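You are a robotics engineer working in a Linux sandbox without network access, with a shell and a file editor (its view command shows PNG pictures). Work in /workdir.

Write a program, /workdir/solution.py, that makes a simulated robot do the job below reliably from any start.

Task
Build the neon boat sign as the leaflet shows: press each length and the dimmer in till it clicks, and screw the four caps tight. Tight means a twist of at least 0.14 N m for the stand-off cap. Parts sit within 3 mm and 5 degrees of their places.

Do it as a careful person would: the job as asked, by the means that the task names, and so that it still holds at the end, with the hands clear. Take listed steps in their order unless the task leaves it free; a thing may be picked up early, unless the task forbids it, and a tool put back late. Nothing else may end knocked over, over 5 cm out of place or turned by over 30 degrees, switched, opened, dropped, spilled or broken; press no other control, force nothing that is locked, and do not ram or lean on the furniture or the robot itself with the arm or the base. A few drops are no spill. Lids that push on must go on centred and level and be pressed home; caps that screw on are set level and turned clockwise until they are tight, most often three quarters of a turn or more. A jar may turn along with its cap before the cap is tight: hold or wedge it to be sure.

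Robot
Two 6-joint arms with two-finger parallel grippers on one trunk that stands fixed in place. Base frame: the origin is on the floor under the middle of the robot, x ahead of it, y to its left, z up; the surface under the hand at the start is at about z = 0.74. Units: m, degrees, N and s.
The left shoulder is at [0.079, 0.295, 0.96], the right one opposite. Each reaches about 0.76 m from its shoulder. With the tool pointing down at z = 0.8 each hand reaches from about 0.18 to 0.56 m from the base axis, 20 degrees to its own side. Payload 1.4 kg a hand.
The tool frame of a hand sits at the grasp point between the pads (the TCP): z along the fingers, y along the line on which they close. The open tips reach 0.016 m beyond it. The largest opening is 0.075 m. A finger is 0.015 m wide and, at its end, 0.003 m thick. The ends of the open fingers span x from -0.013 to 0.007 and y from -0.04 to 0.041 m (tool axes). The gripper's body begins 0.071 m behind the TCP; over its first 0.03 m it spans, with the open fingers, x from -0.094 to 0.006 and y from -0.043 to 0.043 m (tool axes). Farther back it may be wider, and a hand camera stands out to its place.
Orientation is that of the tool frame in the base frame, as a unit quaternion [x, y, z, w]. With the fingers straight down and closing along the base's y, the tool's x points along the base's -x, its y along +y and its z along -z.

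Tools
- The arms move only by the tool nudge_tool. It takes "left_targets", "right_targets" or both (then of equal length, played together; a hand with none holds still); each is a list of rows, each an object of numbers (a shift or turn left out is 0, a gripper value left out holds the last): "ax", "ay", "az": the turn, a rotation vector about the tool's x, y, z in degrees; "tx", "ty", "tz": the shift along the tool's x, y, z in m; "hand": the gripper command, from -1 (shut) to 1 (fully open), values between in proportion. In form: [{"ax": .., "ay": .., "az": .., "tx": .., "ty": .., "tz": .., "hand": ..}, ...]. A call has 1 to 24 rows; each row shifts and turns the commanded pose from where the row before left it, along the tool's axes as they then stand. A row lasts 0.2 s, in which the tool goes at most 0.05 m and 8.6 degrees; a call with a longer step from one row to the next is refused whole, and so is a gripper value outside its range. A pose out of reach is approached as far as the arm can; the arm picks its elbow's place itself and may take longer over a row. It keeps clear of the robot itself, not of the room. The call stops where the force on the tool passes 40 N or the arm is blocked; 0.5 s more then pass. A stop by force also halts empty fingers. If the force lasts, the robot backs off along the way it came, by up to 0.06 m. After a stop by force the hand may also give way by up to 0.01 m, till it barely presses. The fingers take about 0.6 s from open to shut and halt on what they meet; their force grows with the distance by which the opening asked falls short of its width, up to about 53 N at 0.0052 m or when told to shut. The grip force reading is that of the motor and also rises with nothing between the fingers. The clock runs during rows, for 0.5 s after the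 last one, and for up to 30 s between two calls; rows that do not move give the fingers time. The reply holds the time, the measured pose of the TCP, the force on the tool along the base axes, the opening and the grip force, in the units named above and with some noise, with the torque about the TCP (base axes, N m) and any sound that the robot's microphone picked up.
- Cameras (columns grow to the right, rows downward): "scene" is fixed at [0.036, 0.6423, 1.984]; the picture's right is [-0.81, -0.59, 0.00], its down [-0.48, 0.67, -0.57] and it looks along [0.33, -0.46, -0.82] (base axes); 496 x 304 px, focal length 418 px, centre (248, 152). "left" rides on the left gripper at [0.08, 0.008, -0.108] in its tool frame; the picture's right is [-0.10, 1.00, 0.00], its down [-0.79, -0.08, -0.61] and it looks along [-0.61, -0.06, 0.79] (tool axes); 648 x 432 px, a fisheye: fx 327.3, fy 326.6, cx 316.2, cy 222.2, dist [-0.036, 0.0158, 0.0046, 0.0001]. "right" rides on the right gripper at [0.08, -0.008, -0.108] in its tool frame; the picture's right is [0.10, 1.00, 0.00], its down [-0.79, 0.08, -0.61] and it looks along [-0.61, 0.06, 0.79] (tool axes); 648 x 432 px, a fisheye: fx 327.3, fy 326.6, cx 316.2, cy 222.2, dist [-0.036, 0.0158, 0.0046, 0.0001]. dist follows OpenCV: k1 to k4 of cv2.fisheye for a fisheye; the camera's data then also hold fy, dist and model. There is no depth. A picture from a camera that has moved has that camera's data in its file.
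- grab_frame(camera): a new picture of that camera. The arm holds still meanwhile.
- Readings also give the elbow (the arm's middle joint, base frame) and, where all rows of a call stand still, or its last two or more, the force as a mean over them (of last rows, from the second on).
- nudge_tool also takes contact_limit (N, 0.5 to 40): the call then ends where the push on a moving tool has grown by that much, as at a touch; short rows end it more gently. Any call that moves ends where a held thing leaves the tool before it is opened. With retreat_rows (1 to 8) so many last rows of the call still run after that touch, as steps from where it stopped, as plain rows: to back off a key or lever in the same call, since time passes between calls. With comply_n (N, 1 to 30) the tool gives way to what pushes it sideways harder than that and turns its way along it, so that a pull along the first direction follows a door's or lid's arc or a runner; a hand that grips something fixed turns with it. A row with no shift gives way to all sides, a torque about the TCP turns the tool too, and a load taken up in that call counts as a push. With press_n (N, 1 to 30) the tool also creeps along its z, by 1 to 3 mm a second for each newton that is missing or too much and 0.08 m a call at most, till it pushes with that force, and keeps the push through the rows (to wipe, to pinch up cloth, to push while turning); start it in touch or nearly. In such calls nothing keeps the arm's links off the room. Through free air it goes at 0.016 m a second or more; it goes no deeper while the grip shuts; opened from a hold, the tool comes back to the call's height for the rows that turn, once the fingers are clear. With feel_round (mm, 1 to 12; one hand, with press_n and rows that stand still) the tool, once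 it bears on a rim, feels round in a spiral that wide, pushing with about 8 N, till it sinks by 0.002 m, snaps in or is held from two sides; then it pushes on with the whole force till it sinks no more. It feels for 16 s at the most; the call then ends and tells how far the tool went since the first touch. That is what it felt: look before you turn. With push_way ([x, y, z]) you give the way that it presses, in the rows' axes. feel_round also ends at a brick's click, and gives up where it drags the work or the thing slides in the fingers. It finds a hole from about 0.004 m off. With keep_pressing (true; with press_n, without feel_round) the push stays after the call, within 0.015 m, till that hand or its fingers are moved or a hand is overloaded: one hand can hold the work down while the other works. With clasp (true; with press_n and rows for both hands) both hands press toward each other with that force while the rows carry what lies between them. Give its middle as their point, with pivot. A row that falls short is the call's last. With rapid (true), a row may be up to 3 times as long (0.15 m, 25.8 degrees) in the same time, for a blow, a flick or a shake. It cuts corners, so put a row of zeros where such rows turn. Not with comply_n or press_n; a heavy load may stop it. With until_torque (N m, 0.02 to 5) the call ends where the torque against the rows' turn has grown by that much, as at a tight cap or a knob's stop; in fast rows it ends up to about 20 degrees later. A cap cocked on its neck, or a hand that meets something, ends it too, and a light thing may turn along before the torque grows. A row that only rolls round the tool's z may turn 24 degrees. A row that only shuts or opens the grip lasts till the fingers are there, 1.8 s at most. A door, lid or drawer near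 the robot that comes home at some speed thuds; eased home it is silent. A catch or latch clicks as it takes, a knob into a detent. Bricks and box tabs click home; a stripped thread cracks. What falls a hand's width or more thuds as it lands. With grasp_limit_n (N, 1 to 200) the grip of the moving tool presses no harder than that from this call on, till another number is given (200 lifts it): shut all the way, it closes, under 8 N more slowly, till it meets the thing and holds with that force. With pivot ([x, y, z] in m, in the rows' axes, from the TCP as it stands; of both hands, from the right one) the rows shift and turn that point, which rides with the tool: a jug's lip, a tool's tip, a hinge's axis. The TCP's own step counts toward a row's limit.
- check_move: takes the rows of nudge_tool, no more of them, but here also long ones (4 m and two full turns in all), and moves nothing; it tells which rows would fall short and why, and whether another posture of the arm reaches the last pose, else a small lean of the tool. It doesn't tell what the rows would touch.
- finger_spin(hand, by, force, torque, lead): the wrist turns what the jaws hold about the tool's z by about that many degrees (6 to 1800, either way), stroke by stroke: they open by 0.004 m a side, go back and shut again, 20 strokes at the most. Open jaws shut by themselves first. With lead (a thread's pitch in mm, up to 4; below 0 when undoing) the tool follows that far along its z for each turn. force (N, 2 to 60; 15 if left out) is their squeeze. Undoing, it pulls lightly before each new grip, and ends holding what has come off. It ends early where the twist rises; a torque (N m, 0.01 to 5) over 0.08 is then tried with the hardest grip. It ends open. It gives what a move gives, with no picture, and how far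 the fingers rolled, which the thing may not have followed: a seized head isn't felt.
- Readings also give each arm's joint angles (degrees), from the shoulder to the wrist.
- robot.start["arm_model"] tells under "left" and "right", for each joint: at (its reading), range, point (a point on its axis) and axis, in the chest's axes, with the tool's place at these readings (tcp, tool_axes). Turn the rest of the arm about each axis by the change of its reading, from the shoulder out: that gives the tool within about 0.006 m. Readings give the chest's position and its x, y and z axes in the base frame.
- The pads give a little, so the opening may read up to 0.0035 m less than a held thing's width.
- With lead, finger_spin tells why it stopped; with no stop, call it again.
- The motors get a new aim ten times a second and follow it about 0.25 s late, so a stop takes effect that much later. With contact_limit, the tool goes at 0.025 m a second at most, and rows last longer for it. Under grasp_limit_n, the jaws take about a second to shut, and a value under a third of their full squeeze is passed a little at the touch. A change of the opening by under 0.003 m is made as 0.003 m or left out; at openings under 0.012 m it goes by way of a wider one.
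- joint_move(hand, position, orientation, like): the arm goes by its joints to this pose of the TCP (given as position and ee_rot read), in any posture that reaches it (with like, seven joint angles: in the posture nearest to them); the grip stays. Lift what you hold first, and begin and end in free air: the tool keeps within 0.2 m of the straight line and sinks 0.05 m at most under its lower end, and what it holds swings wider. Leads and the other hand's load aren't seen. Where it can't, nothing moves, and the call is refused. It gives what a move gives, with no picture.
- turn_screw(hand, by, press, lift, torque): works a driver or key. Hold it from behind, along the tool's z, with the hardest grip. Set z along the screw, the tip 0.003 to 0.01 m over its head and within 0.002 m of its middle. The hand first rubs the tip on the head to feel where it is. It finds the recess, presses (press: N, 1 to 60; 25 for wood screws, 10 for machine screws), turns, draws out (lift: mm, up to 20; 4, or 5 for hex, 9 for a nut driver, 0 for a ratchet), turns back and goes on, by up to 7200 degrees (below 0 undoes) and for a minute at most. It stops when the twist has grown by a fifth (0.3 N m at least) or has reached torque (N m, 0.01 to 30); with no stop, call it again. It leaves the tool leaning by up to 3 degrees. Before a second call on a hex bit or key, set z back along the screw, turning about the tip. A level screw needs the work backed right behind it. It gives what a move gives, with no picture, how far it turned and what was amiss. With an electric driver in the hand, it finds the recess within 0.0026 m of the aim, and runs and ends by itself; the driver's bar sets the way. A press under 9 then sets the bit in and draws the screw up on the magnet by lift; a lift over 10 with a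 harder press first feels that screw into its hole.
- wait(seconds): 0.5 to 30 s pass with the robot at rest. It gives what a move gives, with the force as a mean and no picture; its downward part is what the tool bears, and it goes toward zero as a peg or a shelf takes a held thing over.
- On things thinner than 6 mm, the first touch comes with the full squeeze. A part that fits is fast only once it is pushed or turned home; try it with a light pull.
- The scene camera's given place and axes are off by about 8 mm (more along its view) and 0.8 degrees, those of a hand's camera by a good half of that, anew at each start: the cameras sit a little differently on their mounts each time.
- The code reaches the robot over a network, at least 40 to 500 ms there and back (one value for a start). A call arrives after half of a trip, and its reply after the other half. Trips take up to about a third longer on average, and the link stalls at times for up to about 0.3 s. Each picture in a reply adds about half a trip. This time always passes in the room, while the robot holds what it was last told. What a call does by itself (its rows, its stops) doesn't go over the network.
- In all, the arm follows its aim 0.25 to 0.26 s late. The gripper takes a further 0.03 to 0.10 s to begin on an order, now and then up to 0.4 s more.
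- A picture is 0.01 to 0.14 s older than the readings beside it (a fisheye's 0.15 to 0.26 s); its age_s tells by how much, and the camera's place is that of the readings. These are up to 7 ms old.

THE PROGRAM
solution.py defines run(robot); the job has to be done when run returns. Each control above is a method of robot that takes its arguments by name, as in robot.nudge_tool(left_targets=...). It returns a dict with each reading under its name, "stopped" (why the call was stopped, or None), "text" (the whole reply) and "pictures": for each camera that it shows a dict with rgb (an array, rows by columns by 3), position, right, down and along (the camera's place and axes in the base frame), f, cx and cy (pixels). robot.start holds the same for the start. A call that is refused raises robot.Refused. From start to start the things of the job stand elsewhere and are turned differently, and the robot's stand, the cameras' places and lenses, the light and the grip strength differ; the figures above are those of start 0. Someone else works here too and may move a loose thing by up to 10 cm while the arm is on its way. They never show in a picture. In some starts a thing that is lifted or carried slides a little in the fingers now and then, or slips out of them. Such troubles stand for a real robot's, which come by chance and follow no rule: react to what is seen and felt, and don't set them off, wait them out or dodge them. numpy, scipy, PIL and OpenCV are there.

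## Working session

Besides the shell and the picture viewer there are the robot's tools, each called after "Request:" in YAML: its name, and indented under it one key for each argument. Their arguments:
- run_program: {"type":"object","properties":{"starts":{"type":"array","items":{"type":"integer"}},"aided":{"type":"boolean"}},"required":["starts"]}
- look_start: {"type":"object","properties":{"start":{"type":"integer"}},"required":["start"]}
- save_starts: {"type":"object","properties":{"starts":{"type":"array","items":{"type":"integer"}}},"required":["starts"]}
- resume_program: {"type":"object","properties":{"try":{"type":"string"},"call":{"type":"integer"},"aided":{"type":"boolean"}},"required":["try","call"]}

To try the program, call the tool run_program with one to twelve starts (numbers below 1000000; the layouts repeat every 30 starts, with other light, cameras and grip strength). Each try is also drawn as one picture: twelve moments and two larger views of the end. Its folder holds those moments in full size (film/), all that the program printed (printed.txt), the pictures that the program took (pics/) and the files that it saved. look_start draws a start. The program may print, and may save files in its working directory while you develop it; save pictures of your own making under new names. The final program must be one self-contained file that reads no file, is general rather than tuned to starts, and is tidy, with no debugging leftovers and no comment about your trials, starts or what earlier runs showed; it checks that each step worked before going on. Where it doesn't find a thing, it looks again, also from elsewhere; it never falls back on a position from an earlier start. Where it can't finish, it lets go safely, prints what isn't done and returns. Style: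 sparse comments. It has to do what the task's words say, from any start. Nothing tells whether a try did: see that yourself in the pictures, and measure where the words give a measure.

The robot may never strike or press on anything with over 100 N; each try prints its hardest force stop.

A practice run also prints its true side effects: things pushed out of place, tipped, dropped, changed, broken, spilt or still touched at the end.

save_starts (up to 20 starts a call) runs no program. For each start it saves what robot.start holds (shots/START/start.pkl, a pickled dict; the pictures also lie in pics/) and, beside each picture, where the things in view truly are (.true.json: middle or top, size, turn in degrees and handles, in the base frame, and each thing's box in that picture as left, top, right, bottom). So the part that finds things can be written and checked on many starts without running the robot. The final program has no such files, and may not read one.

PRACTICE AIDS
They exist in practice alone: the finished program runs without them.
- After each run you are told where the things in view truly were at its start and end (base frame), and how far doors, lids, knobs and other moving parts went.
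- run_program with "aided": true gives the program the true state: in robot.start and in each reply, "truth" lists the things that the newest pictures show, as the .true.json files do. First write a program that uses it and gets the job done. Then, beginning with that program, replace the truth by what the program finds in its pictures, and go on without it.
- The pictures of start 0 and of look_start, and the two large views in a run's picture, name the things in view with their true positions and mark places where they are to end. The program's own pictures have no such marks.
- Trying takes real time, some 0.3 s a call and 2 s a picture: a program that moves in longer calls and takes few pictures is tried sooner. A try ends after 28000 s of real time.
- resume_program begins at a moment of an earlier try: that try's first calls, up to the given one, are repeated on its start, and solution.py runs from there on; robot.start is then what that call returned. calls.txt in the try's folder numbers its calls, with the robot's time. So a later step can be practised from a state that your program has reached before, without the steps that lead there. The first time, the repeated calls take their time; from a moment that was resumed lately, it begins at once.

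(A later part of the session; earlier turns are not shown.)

```bash
cd /workdir; cat src/60_plan.py
```

```text
# ---------------------------------------------------------------- planning grasps

PITCHES = (-30, -15, 0, 12, 24, 33, 41, 47, 52)
PAD = np.array([(x, 0, z) for x, z in grid(np.arange(-20, 6.5, 0.5), np.arange(0, 16.1, 0.5)) if x > -4.5 - 0.9 * (16 - z)]) * MM
GAP = 0.0045  # between an open finger and the part
HOVER = 0.04
SPREAD = np.linspace(0.013, 0.063, 6)  # openings by which one finger draws a length from its side onto its foot


class Grasps:
    """Tool poses in a part's frame, before and after the fingers have squared it up, with openings and costs."""

    def __init__(self, shape, askew=False):
        rolls, skews = ((0, -10, 10, -20, 20), (0, -16, 16, -30, 30)) if askew else ((0,), (0,))
        if len(shape.line) == 1:
            sites, headings, skews = np.zeros((15, 3)), np.arange(0, 180, 12), (0,)
        else:
            line = resample(shape.line, 0.002)
            picks = np.unique(np.linspace(2, len(line) - 3, min(len(line) - 4, 25)).round().astype(int))
            sites, headings = line[picks], np.degrees(np.arctan2(*tangents(line)[picks, 1::-1].T))
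        tips = (0.0025, 0.0058) if shape.radius < 0.04 else (0.0025,)
        site, about, pitch, roll, skew, tip = grid(range(len(sites)), (0, 180), PITCHES, rolls, skews, tips).T
        self.sites, headings, slant = sites[site.astype(int)], headings[site.astype(int)], np.sin(np.radians(abs(roll)))
        self.opening = (shape.width + 0.011 * np.sin(np.radians(abs(skew)))) / np.cos(np.radians(skew)) + 2 * GAP
        tip = np.maximum(tip, 0.0012 + ((self.opening - shape.width) / 2 + 0.0027) * slant)
        middles = {}
        for angle in PITCHES:
            pad = PAD @ (turn(1, -angle) @ DOWN).T
            middles[angle] = pad[pad[:, 2] < pad[:, 2].min() + 0.0065, 0].mean(), pad[:, 2].min()
        ahead, lowest = np.array([middles[angle] for angle in pitch]).T
        rise = (tip + shape.width / 2 * slant - 0.007) / np.cos(np.radians(roll)) - lowest
        centre = pose(turn(2, headings), self.sites + 0.007 * UP)
        hand = pose(turn(2, about)) @ pose(turn(1, -pitch) @ DOWN, np.c_[-ahead, 0 * rise, rise])
        self.tools, self.squared = centre @ pose(turn(2, skew) @ turn(0, roll)) @ hand, centre @ hand
        off_centre = norm(self.sites - shape.line.mean(0))
        self.cost = (((pitch - 5) / 38) ** 2 + 2 * (pitch > 50) + (tip > 0.0055) + (skew / 14) ** 2 + (roll / 9) ** 2
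                     + (off_centre / 0.06) ** 2 + grip_flaws(shape, self.sites))
        too_high = tip + shape.width * slant > max(shape.height - 0.0045, 0.0075)  # for the upper finger
        self.cost[too_high] += np.inf if shape.name == 'cap' else 3


def grip_flaws(shape, sites):
    """Costs for gripping in a tight bend or at the very end."""
    if len(shape.line) == 1:
        return 0
    line = resample(shape.line, 0.002)
    near = norm(sites[:, None] - line) < 0.008
    along = tangents(line)
    bend = np.array([angle_between(along[n][0], along[n][-1]) for n in near])
    return (bend / 40) ** 2 + 0.25 * (8 - near.sum(1)).clip(0) ** 1.5


grasps_for = functools.cache(Grasps)


@functools.cache
def touches_for(shape):
    """Poses in which one fingertip lies on a length's upper side, near its foot, and leaves it room to roll."""
    about, skew, pitch, roll, along = grid((0, 180), (0, -15, 15, -30, 30), PITCHES, (0, 8, 16), (-0.3, 0, 0.3)).T
    rot = turn(2, skew) @ turn(0, -roll) @ turn(2, about) @ turn(1, -pitch) @ DOWN
    points = apply(pose(rot), np.where(about[:, None, None], *(finger(FINGER_POINTS, side, SPREAD[0]) for side in (-1, 1))))
    flat, early, late = (points @ turn(0, -angle)[:, 2] for angle in (0, 20, 60))
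    rows, corner = np.arange(len(rot)), early.argmin(1)
    clear = (flat.min(1) > flat[rows, corner] - 0.001) & (late.min(1) > late[rows, corner] - 0.001)
    spots = np.c_[along * shape.line[-1, 0], np.tile((0.0035, 0.012), (len(rot), 1))]
    cost = ((pitch - 5) / 38) ** 2 + (skew / 25) ** 2 + ((roll - 6) / 12) ** 2 + 2 * abs(along)
    return pose(rot, spots - points[rows, corner])[clear], cost[clear]


@functools.cache
def pokes_for(shape):
    """Poses, openings and costs for pressing a part about its middle: with shut fingertips, or one at each end of a chord."""
    sites = []
    for a, b in itertools.combinations_with_replacement(shape.line[1:-1], 2):
        span, off = norm(b - a), norm((a + b) / 2 - shape.centre)
        if off < 0.025 if span == 0 else off < 0.005 and shape.width + 0.008 < span < WIDE_OPEN + 0.003:
            headings = np.degrees(np.arctan2(*(b - a)[1::-1])) + np.array([90, 270]) if span else np.arange(0, 360, 20)
            sites += [(*(a + b)[:2] / 2, heading, max(round(span - 0.003, 3), 0), off) for heading in headings]
    (x, y, heading, opening, off), pitch = np.repeat(sites, len(PITCHES), 0).T, np.tile(PITCHES, len(sites))
    hands = pose(turn(1, -np.array(PITCHES)) @ DOWN)
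    hands[:, :3, 3] = [-p[p[:, 2] < p[:, 2].min() + 0.0005].mean(0) for p in apply(hands, fingers(0))]
    tools = flat_pose(x, y, shape.height, heading) @ np.tile(hands, (len(sites), 1, 1))
    return tools, opening, (pitch / 30) ** 2 + (off / 0.006) ** 2 + (opening / 0.06) ** 2


def weakness(arm, tools, wanted):
    """A cost for poses in which the arm cannot press hard."""
    cost, slants = np.zeros(wanted.shape), grid(*[(-0.25, 0, 0.25)] * 2, (-1,))
    most = arm.pushes(arm.sagged_joints(tools[wanted]), tools[wanted][:, :3, 3], slants)[1].max(-1)
    cost[wanted] = ((30 - most).clip(0) / 7) ** 2
    return cost


def strain(arm, tools, lift=HOVER):
    """A cost for joints near their limits and a hand near the body, at the poses or above them; infinite out of reach."""
    cost = 0
    for q in (arm.sagged_joints(tools), arm.sagged_joints(shifted(tools, lift * UP))):
        margin = np.nan_to_num(np.minimum(q - arm.low, arm.high - q), nan=-1)
        near = np.sum((1 - margin / (12, 12, 28, 12, 12, 12)).clip(0) ** 2, -1)
        room = np.where(margin.min(-1) > 3, 1.0, 0.0)
        close = (room > 0) & (tools[..., 0, 3] < 0.36)
        room[close] = off_body(arm.hand, q[close])
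        cost = np.maximum(cost, np.where(room > 0, 4 * near + (q[..., 5] / 130) ** 2 + (4 - room / 0.007).clip(0) ** 2, np.inf))
    return cost


def clearances(relief, arm, tools, openings, wanted):
    """The hand's clearance at the wanted poses, each with its opening."""
    room = np.full(wanted.shape, -1.0)
    openings = np.broadcast_to(openings, wanted.shape)
    for opening in np.unique(openings[wanted]):
        chosen = wanted & (openings == opening)
        room[chosen] = relief.clearance(arm, tools[chosen], opening)
    return room


def rate(relief, arm, tools, openings):
    cost = strain(arm, tools)
    return np.where(clearances(relief, arm, tools, openings, np.isfinite(cost)) > 0.0005, cost, np.inf)


def rate_seats(bench, relief, arm, place, holds):
    """For tool poses in the part's frame: the cost of seating it, the part's pose there, and how far short of home it stays."""
    shape = place.shape
    yaw, lean = grid(shape.turns, (0, -5, 5, -10, 10, -16, 16, -23, 23) if shape.on_side else (0,)).T
    slope = np.sin(np.radians(lean))
    seats = bench.board @ place.seat @ pose(turn(2, yaw)) @ pose(turn(0, lean), np.c_[0 * slope, 3 * slope, 6 * abs(slope)] * MM)
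    tools = seats @ holds[:, None]
    cost = strain(arm, tools) + 0.8 * (lean != 0) + (lean / 9) ** 2
    room = np.minimum(*(clearances(relief, arm, tools, shape.width + gap, np.isfinite(cost)) for gap in (0, 0.006)))
    short = (0.0008 - room).clip(0)
    cost = np.where(short < 0.0075, cost + (short > 0) + (short / 0.004) ** 2 + weakness(arm, tools, short < 0.0075), np.inf)
    best = cost.argmin(1)
    rows = np.arange(len(holds))
    return cost[rows, best], seats[best], short[rows, best]


def lever(shape, sites):
    """A cost for grips far from a part's middle, which tilt it when it is pressed."""
    off = norm(sites - shape.centre)
    return (off ** 2 - off.min() ** 2) / 0.014 ** 2


def repeats(failed, arm, holds):
    """A cost for holds like those that have failed."""
    gaps = [untwist(inv(move.hold) @ holds) / np.repeat((0.02, 0.4), 3) for move in failed if move.arm is arm]
    return sum(1.5 * np.exp(-norm(gap) ** 2) for gap in gaps)


def diverse(cost, grasps, count):
    """Indices of cheap grasps that differ from one another."""
    chosen, cost = [], cost.copy()
    while len(chosen) < count and np.isfinite(cost.min()):
        chosen.append(cost.argmin())
        alike = np.einsum('ij,nij->n', grasps.tools[chosen[-1], :3, :3], grasps.tools[:, :3, :3]) > 2.9
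        cost[alike] += 1.5
        cost[chosen[-1]] = np.inf
    return chosen


def set_down(shape, hold):
    """The tool's pose, from a spot on the table, at which the held part or a finger meets the table."""
    points = np.r_[shape.points, apply(hold, fingers(shape.width + 0.003))]
    return shifted(hold, -points[:, 2].min() * UP)


class Move:
    """What an arm is to do with a part: 'seat' it, 'roll' it onto its foot, 'carry' it to a spot on the table,
    or press it home, by a 'poke' or a 'regrip'."""

    def __init__(self, kind, cost, arm, thing, hold, squared=None, opening=0, spot=None):
        self.kind, self.cost, self.arm, self.thing = kind, cost, arm, thing
        self.hold, self.squared, self.opening, self.spot = hold, squared, opening, spot


def cheapest(moves):
    return min((move for move in moves if move and np.isfinite(move.cost)), key=lambda move: move.cost, default=None)


def plan_press(bench, arms, place, failed):
    """Plans how to press a part that lies loose in its place; each kind of move that has failed counts against it."""
    shape, relief, moves = place.shape, Relief(bench), []
    grasps = grasps_for(shape)
    kinds = {'poke': pokes_for(shape), 'regrip': (grasps.tools, grasps.opening - 0.002, grasps.cost + lever(shape, grasps.sites) + 3)}
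    for arm, (kind, (holds, openings, cost)) in itertools.product(arms, kinds.items()):
        tools = bench.board @ place.seat @ holds
        cost = cost + rate(relief, arm, shifted(tools, (kind == 'poke') * MM * UP), openings) + repeats(failed, arm, holds)
        cost += weakness(arm, tools, np.isfinite(cost)) + sum(1.5 + (move.arm is arm) for move in failed if move.kind == kind)
        moves.append(Move(kind, cost.min(), arm, None, holds[cost.argmin()], opening=openings[cost.argmin()]))
    return cheapest(moves)


class Planner:
    """Plans the next move that brings a loose part to its place."""

    def __init__(self, bench, arms, thing, place, failed=()):
        self.bench, self.arms, self.thing, self.place, self.failed = bench, arms, thing, place, failed
        self.relief, self.emptied = Relief(bench), Relief(bench, thing)
        self.final = grasps_for(place.shape)
        self.seat_costs = {arm: self.final.cost + self.seating(arm) for arm in arms}

    def seating(self, arm):
        cost = rate_seats(self.bench, self.relief, arm, self.place, self.final.tools)[0]
        return cost + lever(self.place.shape, self.final.sites)

    def best(self):
        if self.thing.shape is not self.place.shape:
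            return self.roll(self.thing.pose) or self.carry(False)
        direct = None if is_raised(self.thing.pose) else cheapest(map(self.direct, self.arms))
        if direct and direct.cost < min(cost.min() for cost in self.seat_costs.values()) + 3.5:
            return direct
        return cheapest([direct, self.carry(True)]) or self.carry(False)

    def direct(self, arm):
        cost = rate(self.relief, arm, self.thing.pose @ self.final.tools, self.final.opening)
        cost += self.seat_costs[arm] + repeats(self.failed, arm, self.final.tools)
        best = cost.argmin()
        return Move('seat', cost[best], arm, self.thing, self.final.tools[best], self.final.squared[best], self.final.opening[best])

    def roll(self, lies):
        shape = self.thing.shape
        swept = apply(lies, shape.line[:, None] + np.outer(np.arange(0, 0.026, 0.004), (0, 1, 0)))
        if self.emptied.room_below(self.emptied.fine, swept.reshape(-1, 3)) < -0.002 or not self.bench.is_on_table(swept):
            return None
        holds, cost = touches_for(shape)
        tools, moves = shifted(lies @ holds, -0.003 * UP), []
        for arm in self.arms:
            costs = cost + strain(arm, tools) + repeats(self.failed, arm, holds)
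            for opening in np.arange(SPREAD[0], SPREAD[-1] + 0.006, 0.005):
                costs[clearances(self.emptied, arm, tools, opening, np.isfinite(costs)) < 0] = np.inf
            moves.append(Move('roll', costs.min(), arm, self.thing, holds[costs.argmin()], opening=SPREAD[0]))
        return cheapest(moves)

    def carry(self, last):
        """A move on the table: the last one before seating, or else one toward a handier spot."""
        shape, (spots, crowded) = self.thing.shape, self.bench.free_spots(self.thing.shape, self.thing)
        finals = [(arm, i) for arm in self.arms for i in diverse(self.seat_costs[arm], self.final, 4)]
        if not finals or not len(spots):
            return None
        if last:
            after = np.array([self.seat_costs[arm][i] + strain(arm, spots @ self.final.tools[i]) for arm, i in finals])
        else:
            root = arm_root(min(finals, key=lambda f: self.seat_costs[f[0]][f[1]])[0].hand)
            after = (abs(norm(spots[:, :2, 3] - root[:2]) - 0.36)[None] / 0.05) ** 1.5
        worth = after.min(0) + crowded + 2 * norm(spots[:, :2, 3] - self.thing.pose[:2, 3])
        order = np.argsort(worth)[:np.isfinite(worth).sum()]
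        spots, worth, follow = spots[order], worth[order], after.argmin(0)[order]
        grasps, options = grasps_for(shape, True), []
        for arm in self.arms:
            picks = rate(self.relief, arm, self.thing.pose @ grasps.tools, grasps.opening)
            picks += grasps.cost + repeats(self.failed, arm, grasps.tools)
            for index in diverse(picks, grasps, 4):
                hold = set_down(shape, grasps.squared[index])
                cost = picks[index] + worth + strain(arm, spots @ hold)
                options += [(cost[s], arm, index, hold, s) for s in np.argsort(cost)[:150] if np.isfinite(cost[s])]
        for cost, arm, index, hold, s in sorted(options, key=lambda o: o[0]):
            checks = [(arm, hold)] + [(a, self.final.tools[i]) for a, i in finals[follow[s]:follow[s] + last]]
            if (all(self.emptied.clearance(a, shifted(spots[s] @ h, MM * UP), shape.width + 0.01) > 0 for a, h in checks)
                    and (shape is shape.upright or self.roll(spots[s]))):
                return Move('carry', cost + 2.5, arm, self.thing, grasps.tools[index], grasps.squared[index],
                            grasps.opening[index], spots[s])
        return None
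```

```bash
cd /workdir; cat src/70_hands.py src/80_work.py
```

```text
# ---------------------------------------------------------------- getting about and looking

HOME = np.array([0.0, 5, 5, 75, 0, 0])
GAZE = unit(np.array([0, -0.2, 1]))  # toward the free part of a hand's picture
VIEW_ANGLES = grid(np.arange(-90, 91, 15), np.arange(-30, 46, 7.5), np.arange(-24, 25, 12))


class Cell:
    """Both arms at the bench."""

    def __init__(self, robot):
        self.robot, self.arms = robot, {hand: Arm(robot, hand) for hand in SIDE}
        self.calibration = Calibration(self.arms)
        self.bench = Bench(self.calibration)
        self.busy, self.held, self.grasp, self.first_grasp = self.arms['left'], None, None, None
        self.board_in_doubt, self.misses, self.random = False, [], np.random.default_rng(0)

    @property
    def clicked(self):
        return any(arm.clicked for arm in self.arms.values())

    def listen_anew(self):
        for arm in self.arms.values():
            arm.clicked = False

    def load(self, tools):
        return apply(tools @ inv(self.grasp), self.held.shape.points[::7])

    def route(self, arm, goal):
        """A joint path that keeps the hand and its load off the things on the table, and off the robot."""
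        def room(q):
            tools = arm.tool_at(q)
            below = relief.clearance(arm, tools, arm.width)
            if self.held:
                below = np.minimum(below, relief.room_below(relief.fine, self.load(tools)))
            return np.c_[below, off_body(arm.hand, q) + 0.01]

        relief = Relief(self.bench)
        ends = np.array([arm.q, goal])
        first, last = np.minimum(room(ends) - 0.004, 0.03)
        for drawn in sorted(grid(*[(0, 0.2, 0.5, 1)] * 2), key=sum):
            needs = (first, np.minimum(np.maximum(first, last) + 0.03 * drawn.any(), 0.03), last)
            path = np.r_[ends[:1], ends + drawn[:, None] * (HOME - ends) * (0, 1, 1, 1, 1, 0), ends[1:]]
            if all(np.all(room(np.linspace(a, b, int(abs(b - a).max() / 2) + 2)) > need) for a, b, need in zip(path, path[1:], needs)):
                break
        return [b for a, b in zip(path, path[1:]) if abs(b - a).max() > 0.01] or [goal]

    def park(self, arm):
        parked = HOME + (60 * SIDE[arm.hand], 0, 0, 0, 0, 0)
        if abs(arm.q - parked).max() > 5:
            arm.glide(self.route(arm, parked))

    def travel(self, arm, tools, opening=None):
        """Goes to the first of the poses and on through the others, with the other arm out of the way."""
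        goals = arm.joints(np.array(tools))
        if np.isnan(goals).any():
            raise Trouble('a pose is out of reach')
        self.busy = arm
        for other in self.arms.values():
            if other is not arm:
                self.park(other)
        arm.glide([*self.route(arm, goals[0]), *goals[1:]], opening)

    def view(self, arm, point, distance, wish=(0, -10, 0), room=0.04, rate_eyes=None):
        """Takes a picture of a point, with the tool's heading, pitch and roll near those wished for."""
        point = np.array(point, float)
        away = point - arm_root(arm.hand)
        heading, pitch, roll = VIEW_ANGLES.T
        rot = turn(2, np.degrees(np.arctan2(away[1], away[0])) + heading) @ turn(1, -pitch) @ turn(0, roll) @ DOWN @ arm.mount[:3, :3]
        eyes = point - distance * rot @ GAZE
        tools = pose(rot, eyes) @ inv(arm.mount)
        cost = strain(arm, tools, 0) + norm((VIEW_ANGLES - wish) / (45, 20, 20)) ** 2 + (rate_eyes(eyes) if rate_eyes else 0)
        hidden = np.all(abs(np.linspace(eyes, point, 12)) < np.add(BASE_CORNER, 0.02), -1).any(0)
        cost[hidden | (clearances(Relief(self.bench), arm, tools, WIDE_OPEN, np.isfinite(cost)) < room)] = np.inf
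        with contextlib.suppress(Trouble):
            if np.isfinite(cost.min()):
                self.travel(arm, [tools[cost.argmin()]], None if self.held else WIDE_OPEN)
                return arm.look()
        return None

    def nearest_arm(self, point):
        return self.arms['left' if point[1] > 0 else 'right']

    def survey(self):
        """Looks over the table, and calibrates each camera on its fingers and each arm on the board."""
        pictures = []
        for arm in self.arms.values():
            side = SIDE[arm.hand]
            spots = ((0.36, 0.55), (0.6, 0.55), (0.6, 0.27), (0.33, 0.25), (0.3, 0), (0.47, 0))
            own = [p for p in (self.view(arm, (x, side * y, TABLE_Z), 0.37) for x, y in spots) if p]
            self.find_mount(arm, own)
            self.calibrate(arm, own)
            pictures += own
        for picture in pictures:
            picture.place(self.arms[picture.hand].tool_at(picture.q))
            self.bench.note(picture)

    def find_mount(self, arm, pictures):
        """Finds the camera on the hand; if the fingers do not stand out, it looks at them over more of the table."""
        for x, y in grid((0.55, 0.45, 0.65), (0.45, 0.3, 0.6)):
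            mount = fit_mount(arm.hand, pictures) if pictures else None
            if mount is not None:
                arm.mount = mount
                for picture in pictures:
                    picture.set_mount(mount)
                return
            pictures += filter(None, [self.view(arm, (x, SIDE[arm.hand] * y, TABLE_Z), 0.2)])
        raise Trouble('the %s camera does not show the fingers' % arm.hand)

    def add_board_view(self, picture):
        """Finds the board near where it is expected, or else anywhere."""
        picture.place(self.arms[picture.hand].tool_at(picture.q))
        fit = self.calibration.views and find_board_near(picture, self.bench.places, [self.bench.board])
        fit = fit or search_board(picture, self.bench.places)
        if fit:
            self.calibration.add(picture, fit)
        return bool(fit)

    def board_views(self, arm):
        for heading, x, y in grid((0, 40), (0.45, 0.38, 0.52), (-0.05, -0.18, 0.08)):
            picture = self.view(arm, (x, y, TABLE_Z), 0.34, (SIDE[arm.hand] * heading, -10, 0))
            if picture:
                yield picture
        raise Trouble('the board is nowhere to be seen')

    def find_board_again(self, arm):
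        for picture in self.board_views(arm):
            fit = search_board(picture, self.bench.places)
            closer = fit and self.view(arm, fit.pose[:3, 3], 0.25)
            fit = closer and find_board_near(closer, self.bench.places, [fit.pose])
            if fit:
                self.calibration.move_board(fit.pose)
                self.board_in_doubt = False
                self.bench.note(picture)
                return

    def calibrate(self, arm, pictures):
        side = SIDE[arm.hand]
        if not sum(self.add_board_view(p) for p in pictures[:-4:-1]):
            any(map(self.add_board_view, self.board_views(arm)))
        wishes = (((0, 0), (-50, 0, 0)), ((0.05, 0.05), (0, 25, 20)), ((0.03, -0.07), (0, 20, -20)),
                  ((-0.06, -0.04), (50, -10, 0)), ((-0.05, 0.07), (0, -15, 0)), ((0.02, 0.08), (70, 5, 0)))
        for (x, y), wish in wishes:
            picture = self.view(arm, self.bench.board[:3, 3] + (x, side * y, 0), 0.22, wish)
            if picture:
                self.add_board_view(picture)
# ---------------------------------------------------------------- picking and placing

GRIP_FORCE = 45
IN_GRIP = (0.0012, 0.0008, 0.0012, 1.5, 1.5, 2.5)
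SLID, CAP_SLID = (0.006, 0.004, 0.006, 10, 10, 5), (0.003, 0.003, 0.003, 3, 3, 1)


def way_out(tool):
    """Upward along the plane of the pads."""
    closing = tool[:3, 1]
    return unit(UP - closing * closing[2])


def fingertips(arm):
    return apply(arm.tool, (0, 0, 0.014))


def least_share(thing):
    """How much of a loose part's outline has to show."""
    return 0.5 if thing.shape.name == 'cap' else 0.55 if is_raised(thing.pose) else 0.7


class Handler(Cell):
    """Moves loose parts about."""

    def widest_opening(self, arm, tool, least):
        relief = Relief(self.bench)
        room = relief.clearance(arm, tool, least)
        for extra in (0.012, 0.008, 0.004):
            if all(relief.clearance(arm, tool, least + e) >= min(room, 0.001) for e in np.arange(0.002, extra + 0.003, 0.002)):
                return least + extra
        return least

    def confirm(self, thing, picture, fit):
        """Brings a part's pose up to date; if the fit does not show it, the part has to be found anew."""
        log('  spot',picture.number,thing.shape.name,fit.count,'%.2f'%fit.share,'sd %.1f'%(1000*np.sqrt(np.trace(fit.covariance[:2,:2]))),untwist(inv(thing.pose)@fit.pose)*S6) #dbg
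        raised = is_raised(thing.pose)
        if fit.share < least_share(thing) or np.sqrt(np.trace(fit.covariance[:2, :2])) > (0.01 if raised else 0.0065):
            self.misses.append(thing.pose[:3, 3])
            self.bench.forget(thing)
            self.bench.note(picture)
            raise Trouble('the %s does not lie where it was seen' % thing.shape.name)
        thing.pose, thing.distance = settled(fit.pose), norm(fit.pose[:3, 3] - picture.camera[:3, 3])

    def find_foot(self, thing, contrary):
        """Looks at a length on its side from beside it, to tell its sharp-edged foot from its rounded top."""
        def rate_eyes(eyes):
            x, y, z = apply(inv(thing.pose), eyes).T
            return ((np.degrees(np.arctan2(abs(y), z)) - 43) / 6) ** 2 + (x / 0.12) ** 2

        middle = thing.pose[:3, 3]
        views = (self.view(self.nearest_arm(middle), middle, distance, room=0.02, rate_eyes=rate_eyes)
                 for distance in max(0.13 + thing.shape.radius, 0.18) + np.array([0, 0.04, 0.09]))
        picture = next(filter(None, views), None)
        if picture:
            facing = apply(inv(thing.pose), picture.camera[:3, 3])[1] > 0
            _, (_, toward), (_, away) = fit_resting(picture, thing.shape, thing.pose @ pose(turn(2, 0 if facing else 180)), WIDE)
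            log('  FOOT',picture.number,'eye',apply(inv(thing.pose),picture.camera[:3,3])*1000,[round(float(f.misfit*f.visible),1) for f in (toward,away)],contrary) #dbg
            fit = toward if shows_crease(picture, thing.shape, toward.pose) != contrary else away
            fit.share = max(toward.share, away.share)
            self.confirm(thing, picture, fit)
        thing.foot_known = True

    def overlook(self, arm, thing, tool):
        """Looks at a part from a little behind a pose of the hand; gives the picture and the part's pose as this arm sees it."""
        expected = thing.pose
        overlooks = np.r_[tool @ pose(None, np.outer((0.09, 0.07, 0.05), -UP)), [shifted(tool, HOVER * UP)]]
        self.travel(arm, [overlooks[np.isfinite(strain(arm, overlooks, 0)).argmax()]], WIDE_OPEN)
        picture = arm.look()
        ways = fit_resting(picture, thing.shape, expected, WIDE)
        log('  ways',[round(float(f.misfit*f.visible),1) for _,f in ways]) #dbg
        shape, fit = likeliest(ways)
        self.confirm(thing, picture, fit)
        if shape is not thing.shape:
            thing.shape, thing.foot_known = shape, False
            raise Trouble('the %s rests on another side than expected' % shape.name)
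        lies = pose(expected[:3, :3], fit.pose[:3, 3]) if shape.name == 'cap' else ways[shape is not shape.upright][1].pose
        thing.pose = settled(lies)
        return picture, lies

    def approach(self, move):
        """Brings the hand to just over a part, by two pictures; gives the part's pose as this arm sees it."""
        arm, thing, shape, planned = move.arm, move.thing, move.thing.shape, move.thing.pose
        first, lies = self.overlook(arm, thing, planned @ move.hold)
        if norm(apply(planned, shape.line) - apply(thing.pose, shape.line)).max() > 0.012:
            raise Trouble('the %s has moved' % shape.name)
        tool = lies @ move.hold
        opening = move.opening if move.kind == 'roll' else self.widest_opening(arm, thing.pose @ move.hold, move.opening)
        way = way_out(tool)
        arm.glide(arm.joints(np.array([shifted(tool, 0.04 * way), arm.near(tool, 0.02 * way)])), opening)
        if is_raised(lies):
            fit = fit_shape([first, arm.look()], shape, lies, (0.006, 0.006, 0.006, 5, 5, 3), (12, 8, 5, 3))
        else:
            fit = fit_shape([arm.look()], shape, lies, (0.003, 0.003, 0.0015, 0.3, 0.3, 2), (8, 5, 3))
        log('  close',fit.count,'%.2f'%fit.share,untwist(inv(lies)@fit.pose)*S6,'open',opening,'z %.1f'%(1000*(fit.pose[2,3]-TABLE_Z))) #dbg
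        if fit.share < 0.75 * least_share(thing):
            raise Trouble('the %s has moved' % shape.name)
        return fit.pose

    def roll_over(self, move):
        """Sets one fingertip on a length that lies on its side and spreads the fingers, which tips it onto its foot."""
        arm, thing = move.arm, move.thing
        lies = self.approach(move)
        touch = lies @ move.hold
        arm.settle(arm.raised(touch, 0.006), arm.aiming_weights([fingertips(arm)]), 2)
        arm.sink_to(touch, 0.003 + 0.025 * jacobian(arm.hand, arm.q)[2, 1] ** 2)
        log('  touch miss',apply(inv(lies),arm.tool[:3,3])*1000-move.hold[:3,3]*1000,'F',arm.force) #dbg
        self.bench.remove(thing)
        thing = Thing(thing.shape.upright, thing.pose @ pose(None, (0, 0.0135, 0)))
        self.bench.things.append(thing)
        arm.send(np.linspace(arm.aim, arm.aim + arm.nod(arm.q, 0.005), len(SPREAD))[1:], SPREAD[1:])
        log('  drag miss',apply(inv(lies),arm.tool[:3,3])*1000-move.hold[:3,3]*1000,'F',arm.force,'w',arm.width) #dbg
        arm.glide(arm.joints(np.array([shifted(touch, height * UP) for height in (0.015, HOVER)])))
        self.overlook(arm, thing, shifted(touch, lies[:3, 1] * 0.012))
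        log('  ROLLED') #dbg

    def close_on(self, arm, tool, shape, leeway):
        """Comes down around a part and grips it; gives how far the hand was off along its pads."""
        arm.ease(tool)
        arm.settle(tool, tries=3)
        log('  grip miss',arm.miss(tool)*S6) #dbg
        if norm(arm.miss(tool)[:3]) > leeway:
            raise Trouble('the fingers do not get round the %s' % shape.name)
        along_pads = untwist(inv(tool) @ arm.tool) * (1, 0, 1, 0, 1, 0)
        arm.grip(0, grasp_limit_n=GRIP_FORCE)
        if not self.fills_grip(arm, shape):
            raise Trouble('the fingers have missed the %s' % shape.name)
        return twist(along_pads)

    def take(self, move):
        arm, thing = move.arm, move.thing
        tool = self.approach(move) @ move.hold
        self.grasp = self.first_grasp = move.squared @ self.close_on(arm, tool, thing.shape, 0.009 if is_raised(thing.pose) else 0.006)
        self.bench.remove(thing)
        self.held = thing
        arm.glide(arm.joints(np.array([shifted(arm.tool, HOVER * UP)])))
        self.check_hold(arm, arm.look())

    def fills_grip(self, arm, shape):
        return max(shape.width - 0.011, 0.003) < arm.width < shape.width + 0.004

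    def check_hold(self, arm, picture):
        """Finds how the part sits in the fingers; gives its pose and its shape as squashed by them."""
        def attempt(scale, spreads, reaches):
            shape = held.squashed(self.grasp, scale)
            return fit_shape([picture], shape, arm.tool @ inv(self.first_grasp), spreads, reaches,
                             apply(self.grasp, (0, 0, 0.012)), arm.tool @ inv(self.grasp)), shape

        def doubt(attempted):
            return 4 * attempted[0].misfit * attempted[0].visible + attempted[0].surprise

        held = self.held.shape
        if not self.fills_grip(arm, held):
            raise Trouble('the %s has slipped out' % held.name)
        squash = (arm.width + 0.0008) / held.width
        scales = (1,) if held.name == 'cap' else (1, 0.96, 0.92) if squash > 0.85 else squash + np.array([0, -0.04, 0.04])
        wide = CAP_SLID if held.name == 'cap' else SLID
        SHOTS[-1].update(held=held.name,grasp=self.grasp,first=self.first_grasp,side=held is not held.upright) #dbg
        best = min((attempt(s, IN_GRIP, r) for s in scales for r in ((4, 3, 3), (10, 6, 4, 3, 3))), key=doubt)
        slid = min((attempt(s, wide, (18, 14, 10, 6, 4, 3, 3)) for s in scales), key=doubt)
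        log('  hold',picture.number,'w %.1f'%(arm.width*1000),best[0].count,'%.2f %.2f'%(best[0].share,slid[0].share),'doubt %.0f %.0f'%(doubt(best),doubt(slid)),untwist(self.first_grasp@inv(arm.tool)@best[0].pose)*S6) #dbg
        better = slid[0].share > max(best[0].share + 0.08, 0.65 * (held.name == 'cap')) or best[0].surprise > 40
        if better and doubt(slid) < doubt(best) - 40:
            log('  SLID',untwist(self.first_grasp@inv(arm.tool)@slid[0].pose)*S6) #dbg
            best, self.first_grasp = slid, inv(slid[0].pose) @ arm.tool
        self.grasp = inv(best[0].pose) @ arm.tool
        return best[0].pose, best[1]

    def back_out(self, arm):
        tool, way = arm.tool, way_out(arm.tool)
        arm.ease(shifted(tool, 0.008 * way))
        arm.glide(arm.joints(np.array([shifted(tool, 0.016 * way), shifted(tool, 0.016 * way + 0.026 * UP)])))

    def let_go(self, arm, opening):
        self.held = None
        arm.grip(opening)
        self.back_out(arm)

    def put(self, arm, spot):
        thing = self.held
        tool = spot @ set_down(thing.shape, self.grasp)
        self.travel(arm, [shifted(tool, HOVER * UP), arm.near(tool, 0.016 * UP)])
        self.check_hold(arm, arm.look())
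        tool = spot @ set_down(thing.shape, self.grasp)
        arm.ease(shifted(tool, -0.006 * UP))
        log('  put miss',arm.miss(tool)*S6,'F',arm.force) #dbg
        if arm.miss(tool)[2] < -0.008:
            raise Trouble('something is in the way of the %s' % thing.shape.name)
        lies = arm.tool @ inv(self.grasp)
        thing.pose, thing.distance = flat_pose(*lies[:2, 3], TABLE_Z, yaw_of(lies)), 0.6
        self.bench.things.append(thing)
        self.let_go(arm, thing.shape.width + 0.012)

    def set_aside(self, arm):
        """Puts what the hand holds on a free spot of the table."""
        shape = self.held.shape
        spots, crowded = self.bench.free_spots(shape)
        tools = spots @ set_down(shape, self.grasp)
        cost = crowded + strain(arm, tools) + 3 * norm(tools[:, :3, 3] - arm.tool[:3, 3]) + self.random.random(len(tools)) / 2
        best = np.argsort(cost)[:min(np.isfinite(cost).sum(), 300)]
        best = best[Relief(self.bench).clearance(arm, shifted(tools[best], 0.004 * UP), shape.width + 0.012) > 0]
        if not len(best):
            raise Trouble('there is no room for the %s' % shape.name)
        self.put(arm, spots[best[0]])


# ---------------------------------------------------------------- fitting parts to the board

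PRESSES, HARD_ENOUGH = (14, 22, 30, 37, MOST_PUSH), 32  # N
ENTRY = 0.007  # how far over its seat a part meets the clips' lead-ins
ON_TOP = 0.008  # and how far over it the part rests on the clips
NUDGES = (0, -0.0017, 0.0017, -0.0032, 0.0032)


def key_points(place):
    """Where a part has to go in: at its ends and its clips."""
    return np.r_[place.shape.line[[0, -1]], np.c_[place.clips, np.zeros(len(place.clips))]]


def line_of_sight(arm, board):
    """The way from the camera to the fingertips, in the board's axes, for each metre over the ground."""
    ray = (fingertips(arm) - apply(arm.tool, arm.mount[:3, 3])) @ board[:3, :3]
    return ray / norm(ray[:2])


class Fitter(Handler):
    def sight(self, arm, board):
        """Finds the held part and the board in one picture; gives the board's pose as this arm sees it."""
        picture = arm.look()
        held = [self.check_hold(arm, picture)] if self.held else []
        SHOTS[-1].update(board=board,states=[p.state for p in self.bench.places]) #dbg
        fit = fit_board(picture, self.bench.places, board, (0.004, 0.004, 0.003, 1, 1, 1), (8, 5, 3, 3), held)
        log('  board',picture.number,fit.count,'%.2f'%fit.share,untwist(inv(board)@fit.pose)*S6,'sd',np.sqrt(np.diag(fit.covariance))[:3]*1000) #dbg
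        if fit.share < 0.45:
            self.board_in_doubt = True
            raise Trouble('the board is not where it was')
        return fit.pose

    def come_over(self, arm, tool, above, opening=None):
        """Goes to a pose above one on the board, and notes if the board has shifted."""
        board = self.bench.board
        self.travel(arm, [shifted(board @ tool, HOVER * UP), above], opening)
        seen = self.sight(arm, board)
        if norm((seen @ tool - board @ tool)[:2, 3]) > 0.003:
            log('  BOARD SHIFTED') #dbg
            self.calibration.move_board(seen)
        return seen

    def hover(self, arm, seat):
        """The pose from which the shoulder lowers the held part into the lead-ins, just clear of the clips."""
        entry = shifted(seat @ self.grasp, ENTRY * UP)
        lowest = apply(arm.raised(entry, 0.01) @ inv(self.grasp), self.held.shape.points)[:, 2].min()
        return arm.raised(entry, 0.01 + seat[2, 3] - SEAT_HEIGHT + CLIP_HEIGHT + 0.005 - lowest)

    def line_up(self, arm, place, board, seat):
        weights = arm.aiming_weights(apply(arm.tool @ inv(self.grasp), key_points(place)))
        arm.settle(self.hover(arm, board @ seat), weights, 2.5, 2)
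        board = self.sight(arm, board)
        arm.settle(self.hover(arm, board @ seat), weights, 1.5, 5)
        log('  hover miss',arm.miss(self.hover(arm, board@seat))*S6,'worst %.1f'%abs(weights@arm.miss(self.hover(arm, board@seat))).max()) #dbg
        return board

    def gauge(self, arm, place, board, seat):
        """Looks how far the held part's ends and clip points are from their places; gives the board's pose too."""
        points = key_points(place)
        if self.clicked:
            return board, 0 * points
        board = self.sight(arm, board)
        off = apply(inv(board) @ arm.tool @ inv(self.grasp), points) - apply(seat, points)
        log('  off',off.T.ravel()*1000,'F',arm.force,true_of(self.robot,place.shape.name)) #dbg
        return board, off

    def press(self, arm, middle):
        """Presses harder and harder till the click, at last leaning over beyond the part's middle; then eases off."""
        rest, beyond = arm.aim, middle + 0.8 * (middle - fingertips(arm)) * (1, 1, 0)
        with contextlib.suppress(Trouble):
            for force in PRESSES:
                if self.clicked or not arm.push(middle, force) or norm(arm.force) > HARD_ENOUGH:
                    break
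            if not self.clicked and norm(beyond - middle) > 0.004:
                arm.push(beyond, force)
        arm.jump(rest)

    def note_click(self, place):
        if self.clicked and place.shape.name != 'cap':
            place.state = 'seated'
        self.listen_anew()

    def bring(self, arm, place):
        """Carries the held part over its place; gives the board's pose, and the part's pose on the board."""
        cost, seat, short = (a[0] for a in rate_seats(self.bench, Relief(self.bench), arm, place, self.grasp[None]))
        if not np.isfinite(cost):
            raise Trouble('the %s cannot be seated from this grip' % place.shape.name)
        above, seat = arm.raised(shifted(seat @ self.grasp, ENTRY * UP), 0.016), inv(self.bench.board) @ seat
        self.listen_anew()
        return self.come_over(arm, seat @ self.grasp, above), seat, short

    def leave(self, arm, place, board):
        place.state, place.turned = 'loose', 0
        self.let_go(arm, self.widest_opening(arm, self.bench.board @ inv(board) @ arm.tool, place.shape.width + 0.006))
        self.note_click(place)
        log('  end',self.robot.time) #dbg

    def seat(self, arm, places):
        """Lowers the held part into the first place that it fits, and presses it in."""
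        place, nudges = places[0], [0, *NUDGES]
        board, seat, short = self.bring(arm, place)
        for attempt, nudge in enumerate(nudges):
            ray = line_of_sight(arm, board)
            aimed = shifted(seat, nudge * ray * (1, 1, 0))
            board = self.line_up(arm, place, board, aimed)
            if place.shape.name == 'wave' and arm.width < 0.009 and len(places) > 1:  # it fills the grip only over its own place
                log('  WRONG TWIN') #dbg
                self.held.misfits.append(place)
                return self.seat(arm, places[1:])
            arm.sink_to(board @ seat @ self.grasp, -0.003)
            board, off = self.gauge(arm, place, board, seat)
            if not self.clicked and off[:, 2].mean() < max(0.007, short + 0.0025):
                self.press(arm, apply(board @ seat, place.shape.centre))
                log('  PRESSED',place.shape.name,self.clicked,'short %.1f'%(short*1000)) #dbg
                board, off = self.gauge(arm, place, board, seat)
            if off[:, 2].max() < 0.006:
                return self.leave(arm, place, board)
            if attempt == 0:  # heights and distances along the line of sight err together
                nudges[1] = np.clip((off[:, 2].mean() - ON_TOP) / ray[2], -0.003, 0.003)
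            arm.sink_to(self.hover(arm, board @ aimed), 0)
        raise Trouble('the %s does not go into its place' % place.shape.name)

    def press_again(self, move, place):
        """Presses a part that lies loose between its clips: with the fingertips on its top, or with a new grip."""
        arm, tool = move.arm, place.seat @ move.hold
        log('TOP',place.shape.name,arm.hand,move.kind,move.opening,move.hold[:3,3]*1000,'cost %.1f'%move.cost,'tilt %.0f'%angle_between(tool[:3,2],-UP),'t',self.robot.time,'call',self.robot.count) #dbg
        board = self.come_over(arm, tool, arm.near(self.bench.board @ tool, 0.02 * UP), move.opening)
        if move.kind == 'poke':
            arm.settle(arm.raised(shifted(board @ tool, 0.002 * UP), 0.008), arm.aiming_weights([fingertips(arm)]), 2)
            arm.sink_to(board @ tool, 0.002)
        else:
            arm.settle(arm.near(board @ tool, 0.02 * UP), tries=2)
            self.close_on(arm, shifted(board @ tool, MM * UP), place.shape, 0.006)
        log('  touch',(apply(inv(board),arm.tool[:3,3])-tool[:3,3])*1000,'F',arm.force) #dbg
        self.press(arm, fingertips(arm) if move.kind == 'poke' else apply(board @ place.seat, place.shape.centre))
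        log('  PRESSED',place.shape.name,self.clicked) #dbg
        if move.kind == 'regrip':
            arm.grip(move.opening)
        self.back_out(arm)
        self.note_click(place)
        if place.state != 'seated':
            raise Trouble('the %s does not click' % place.shape.name)
```

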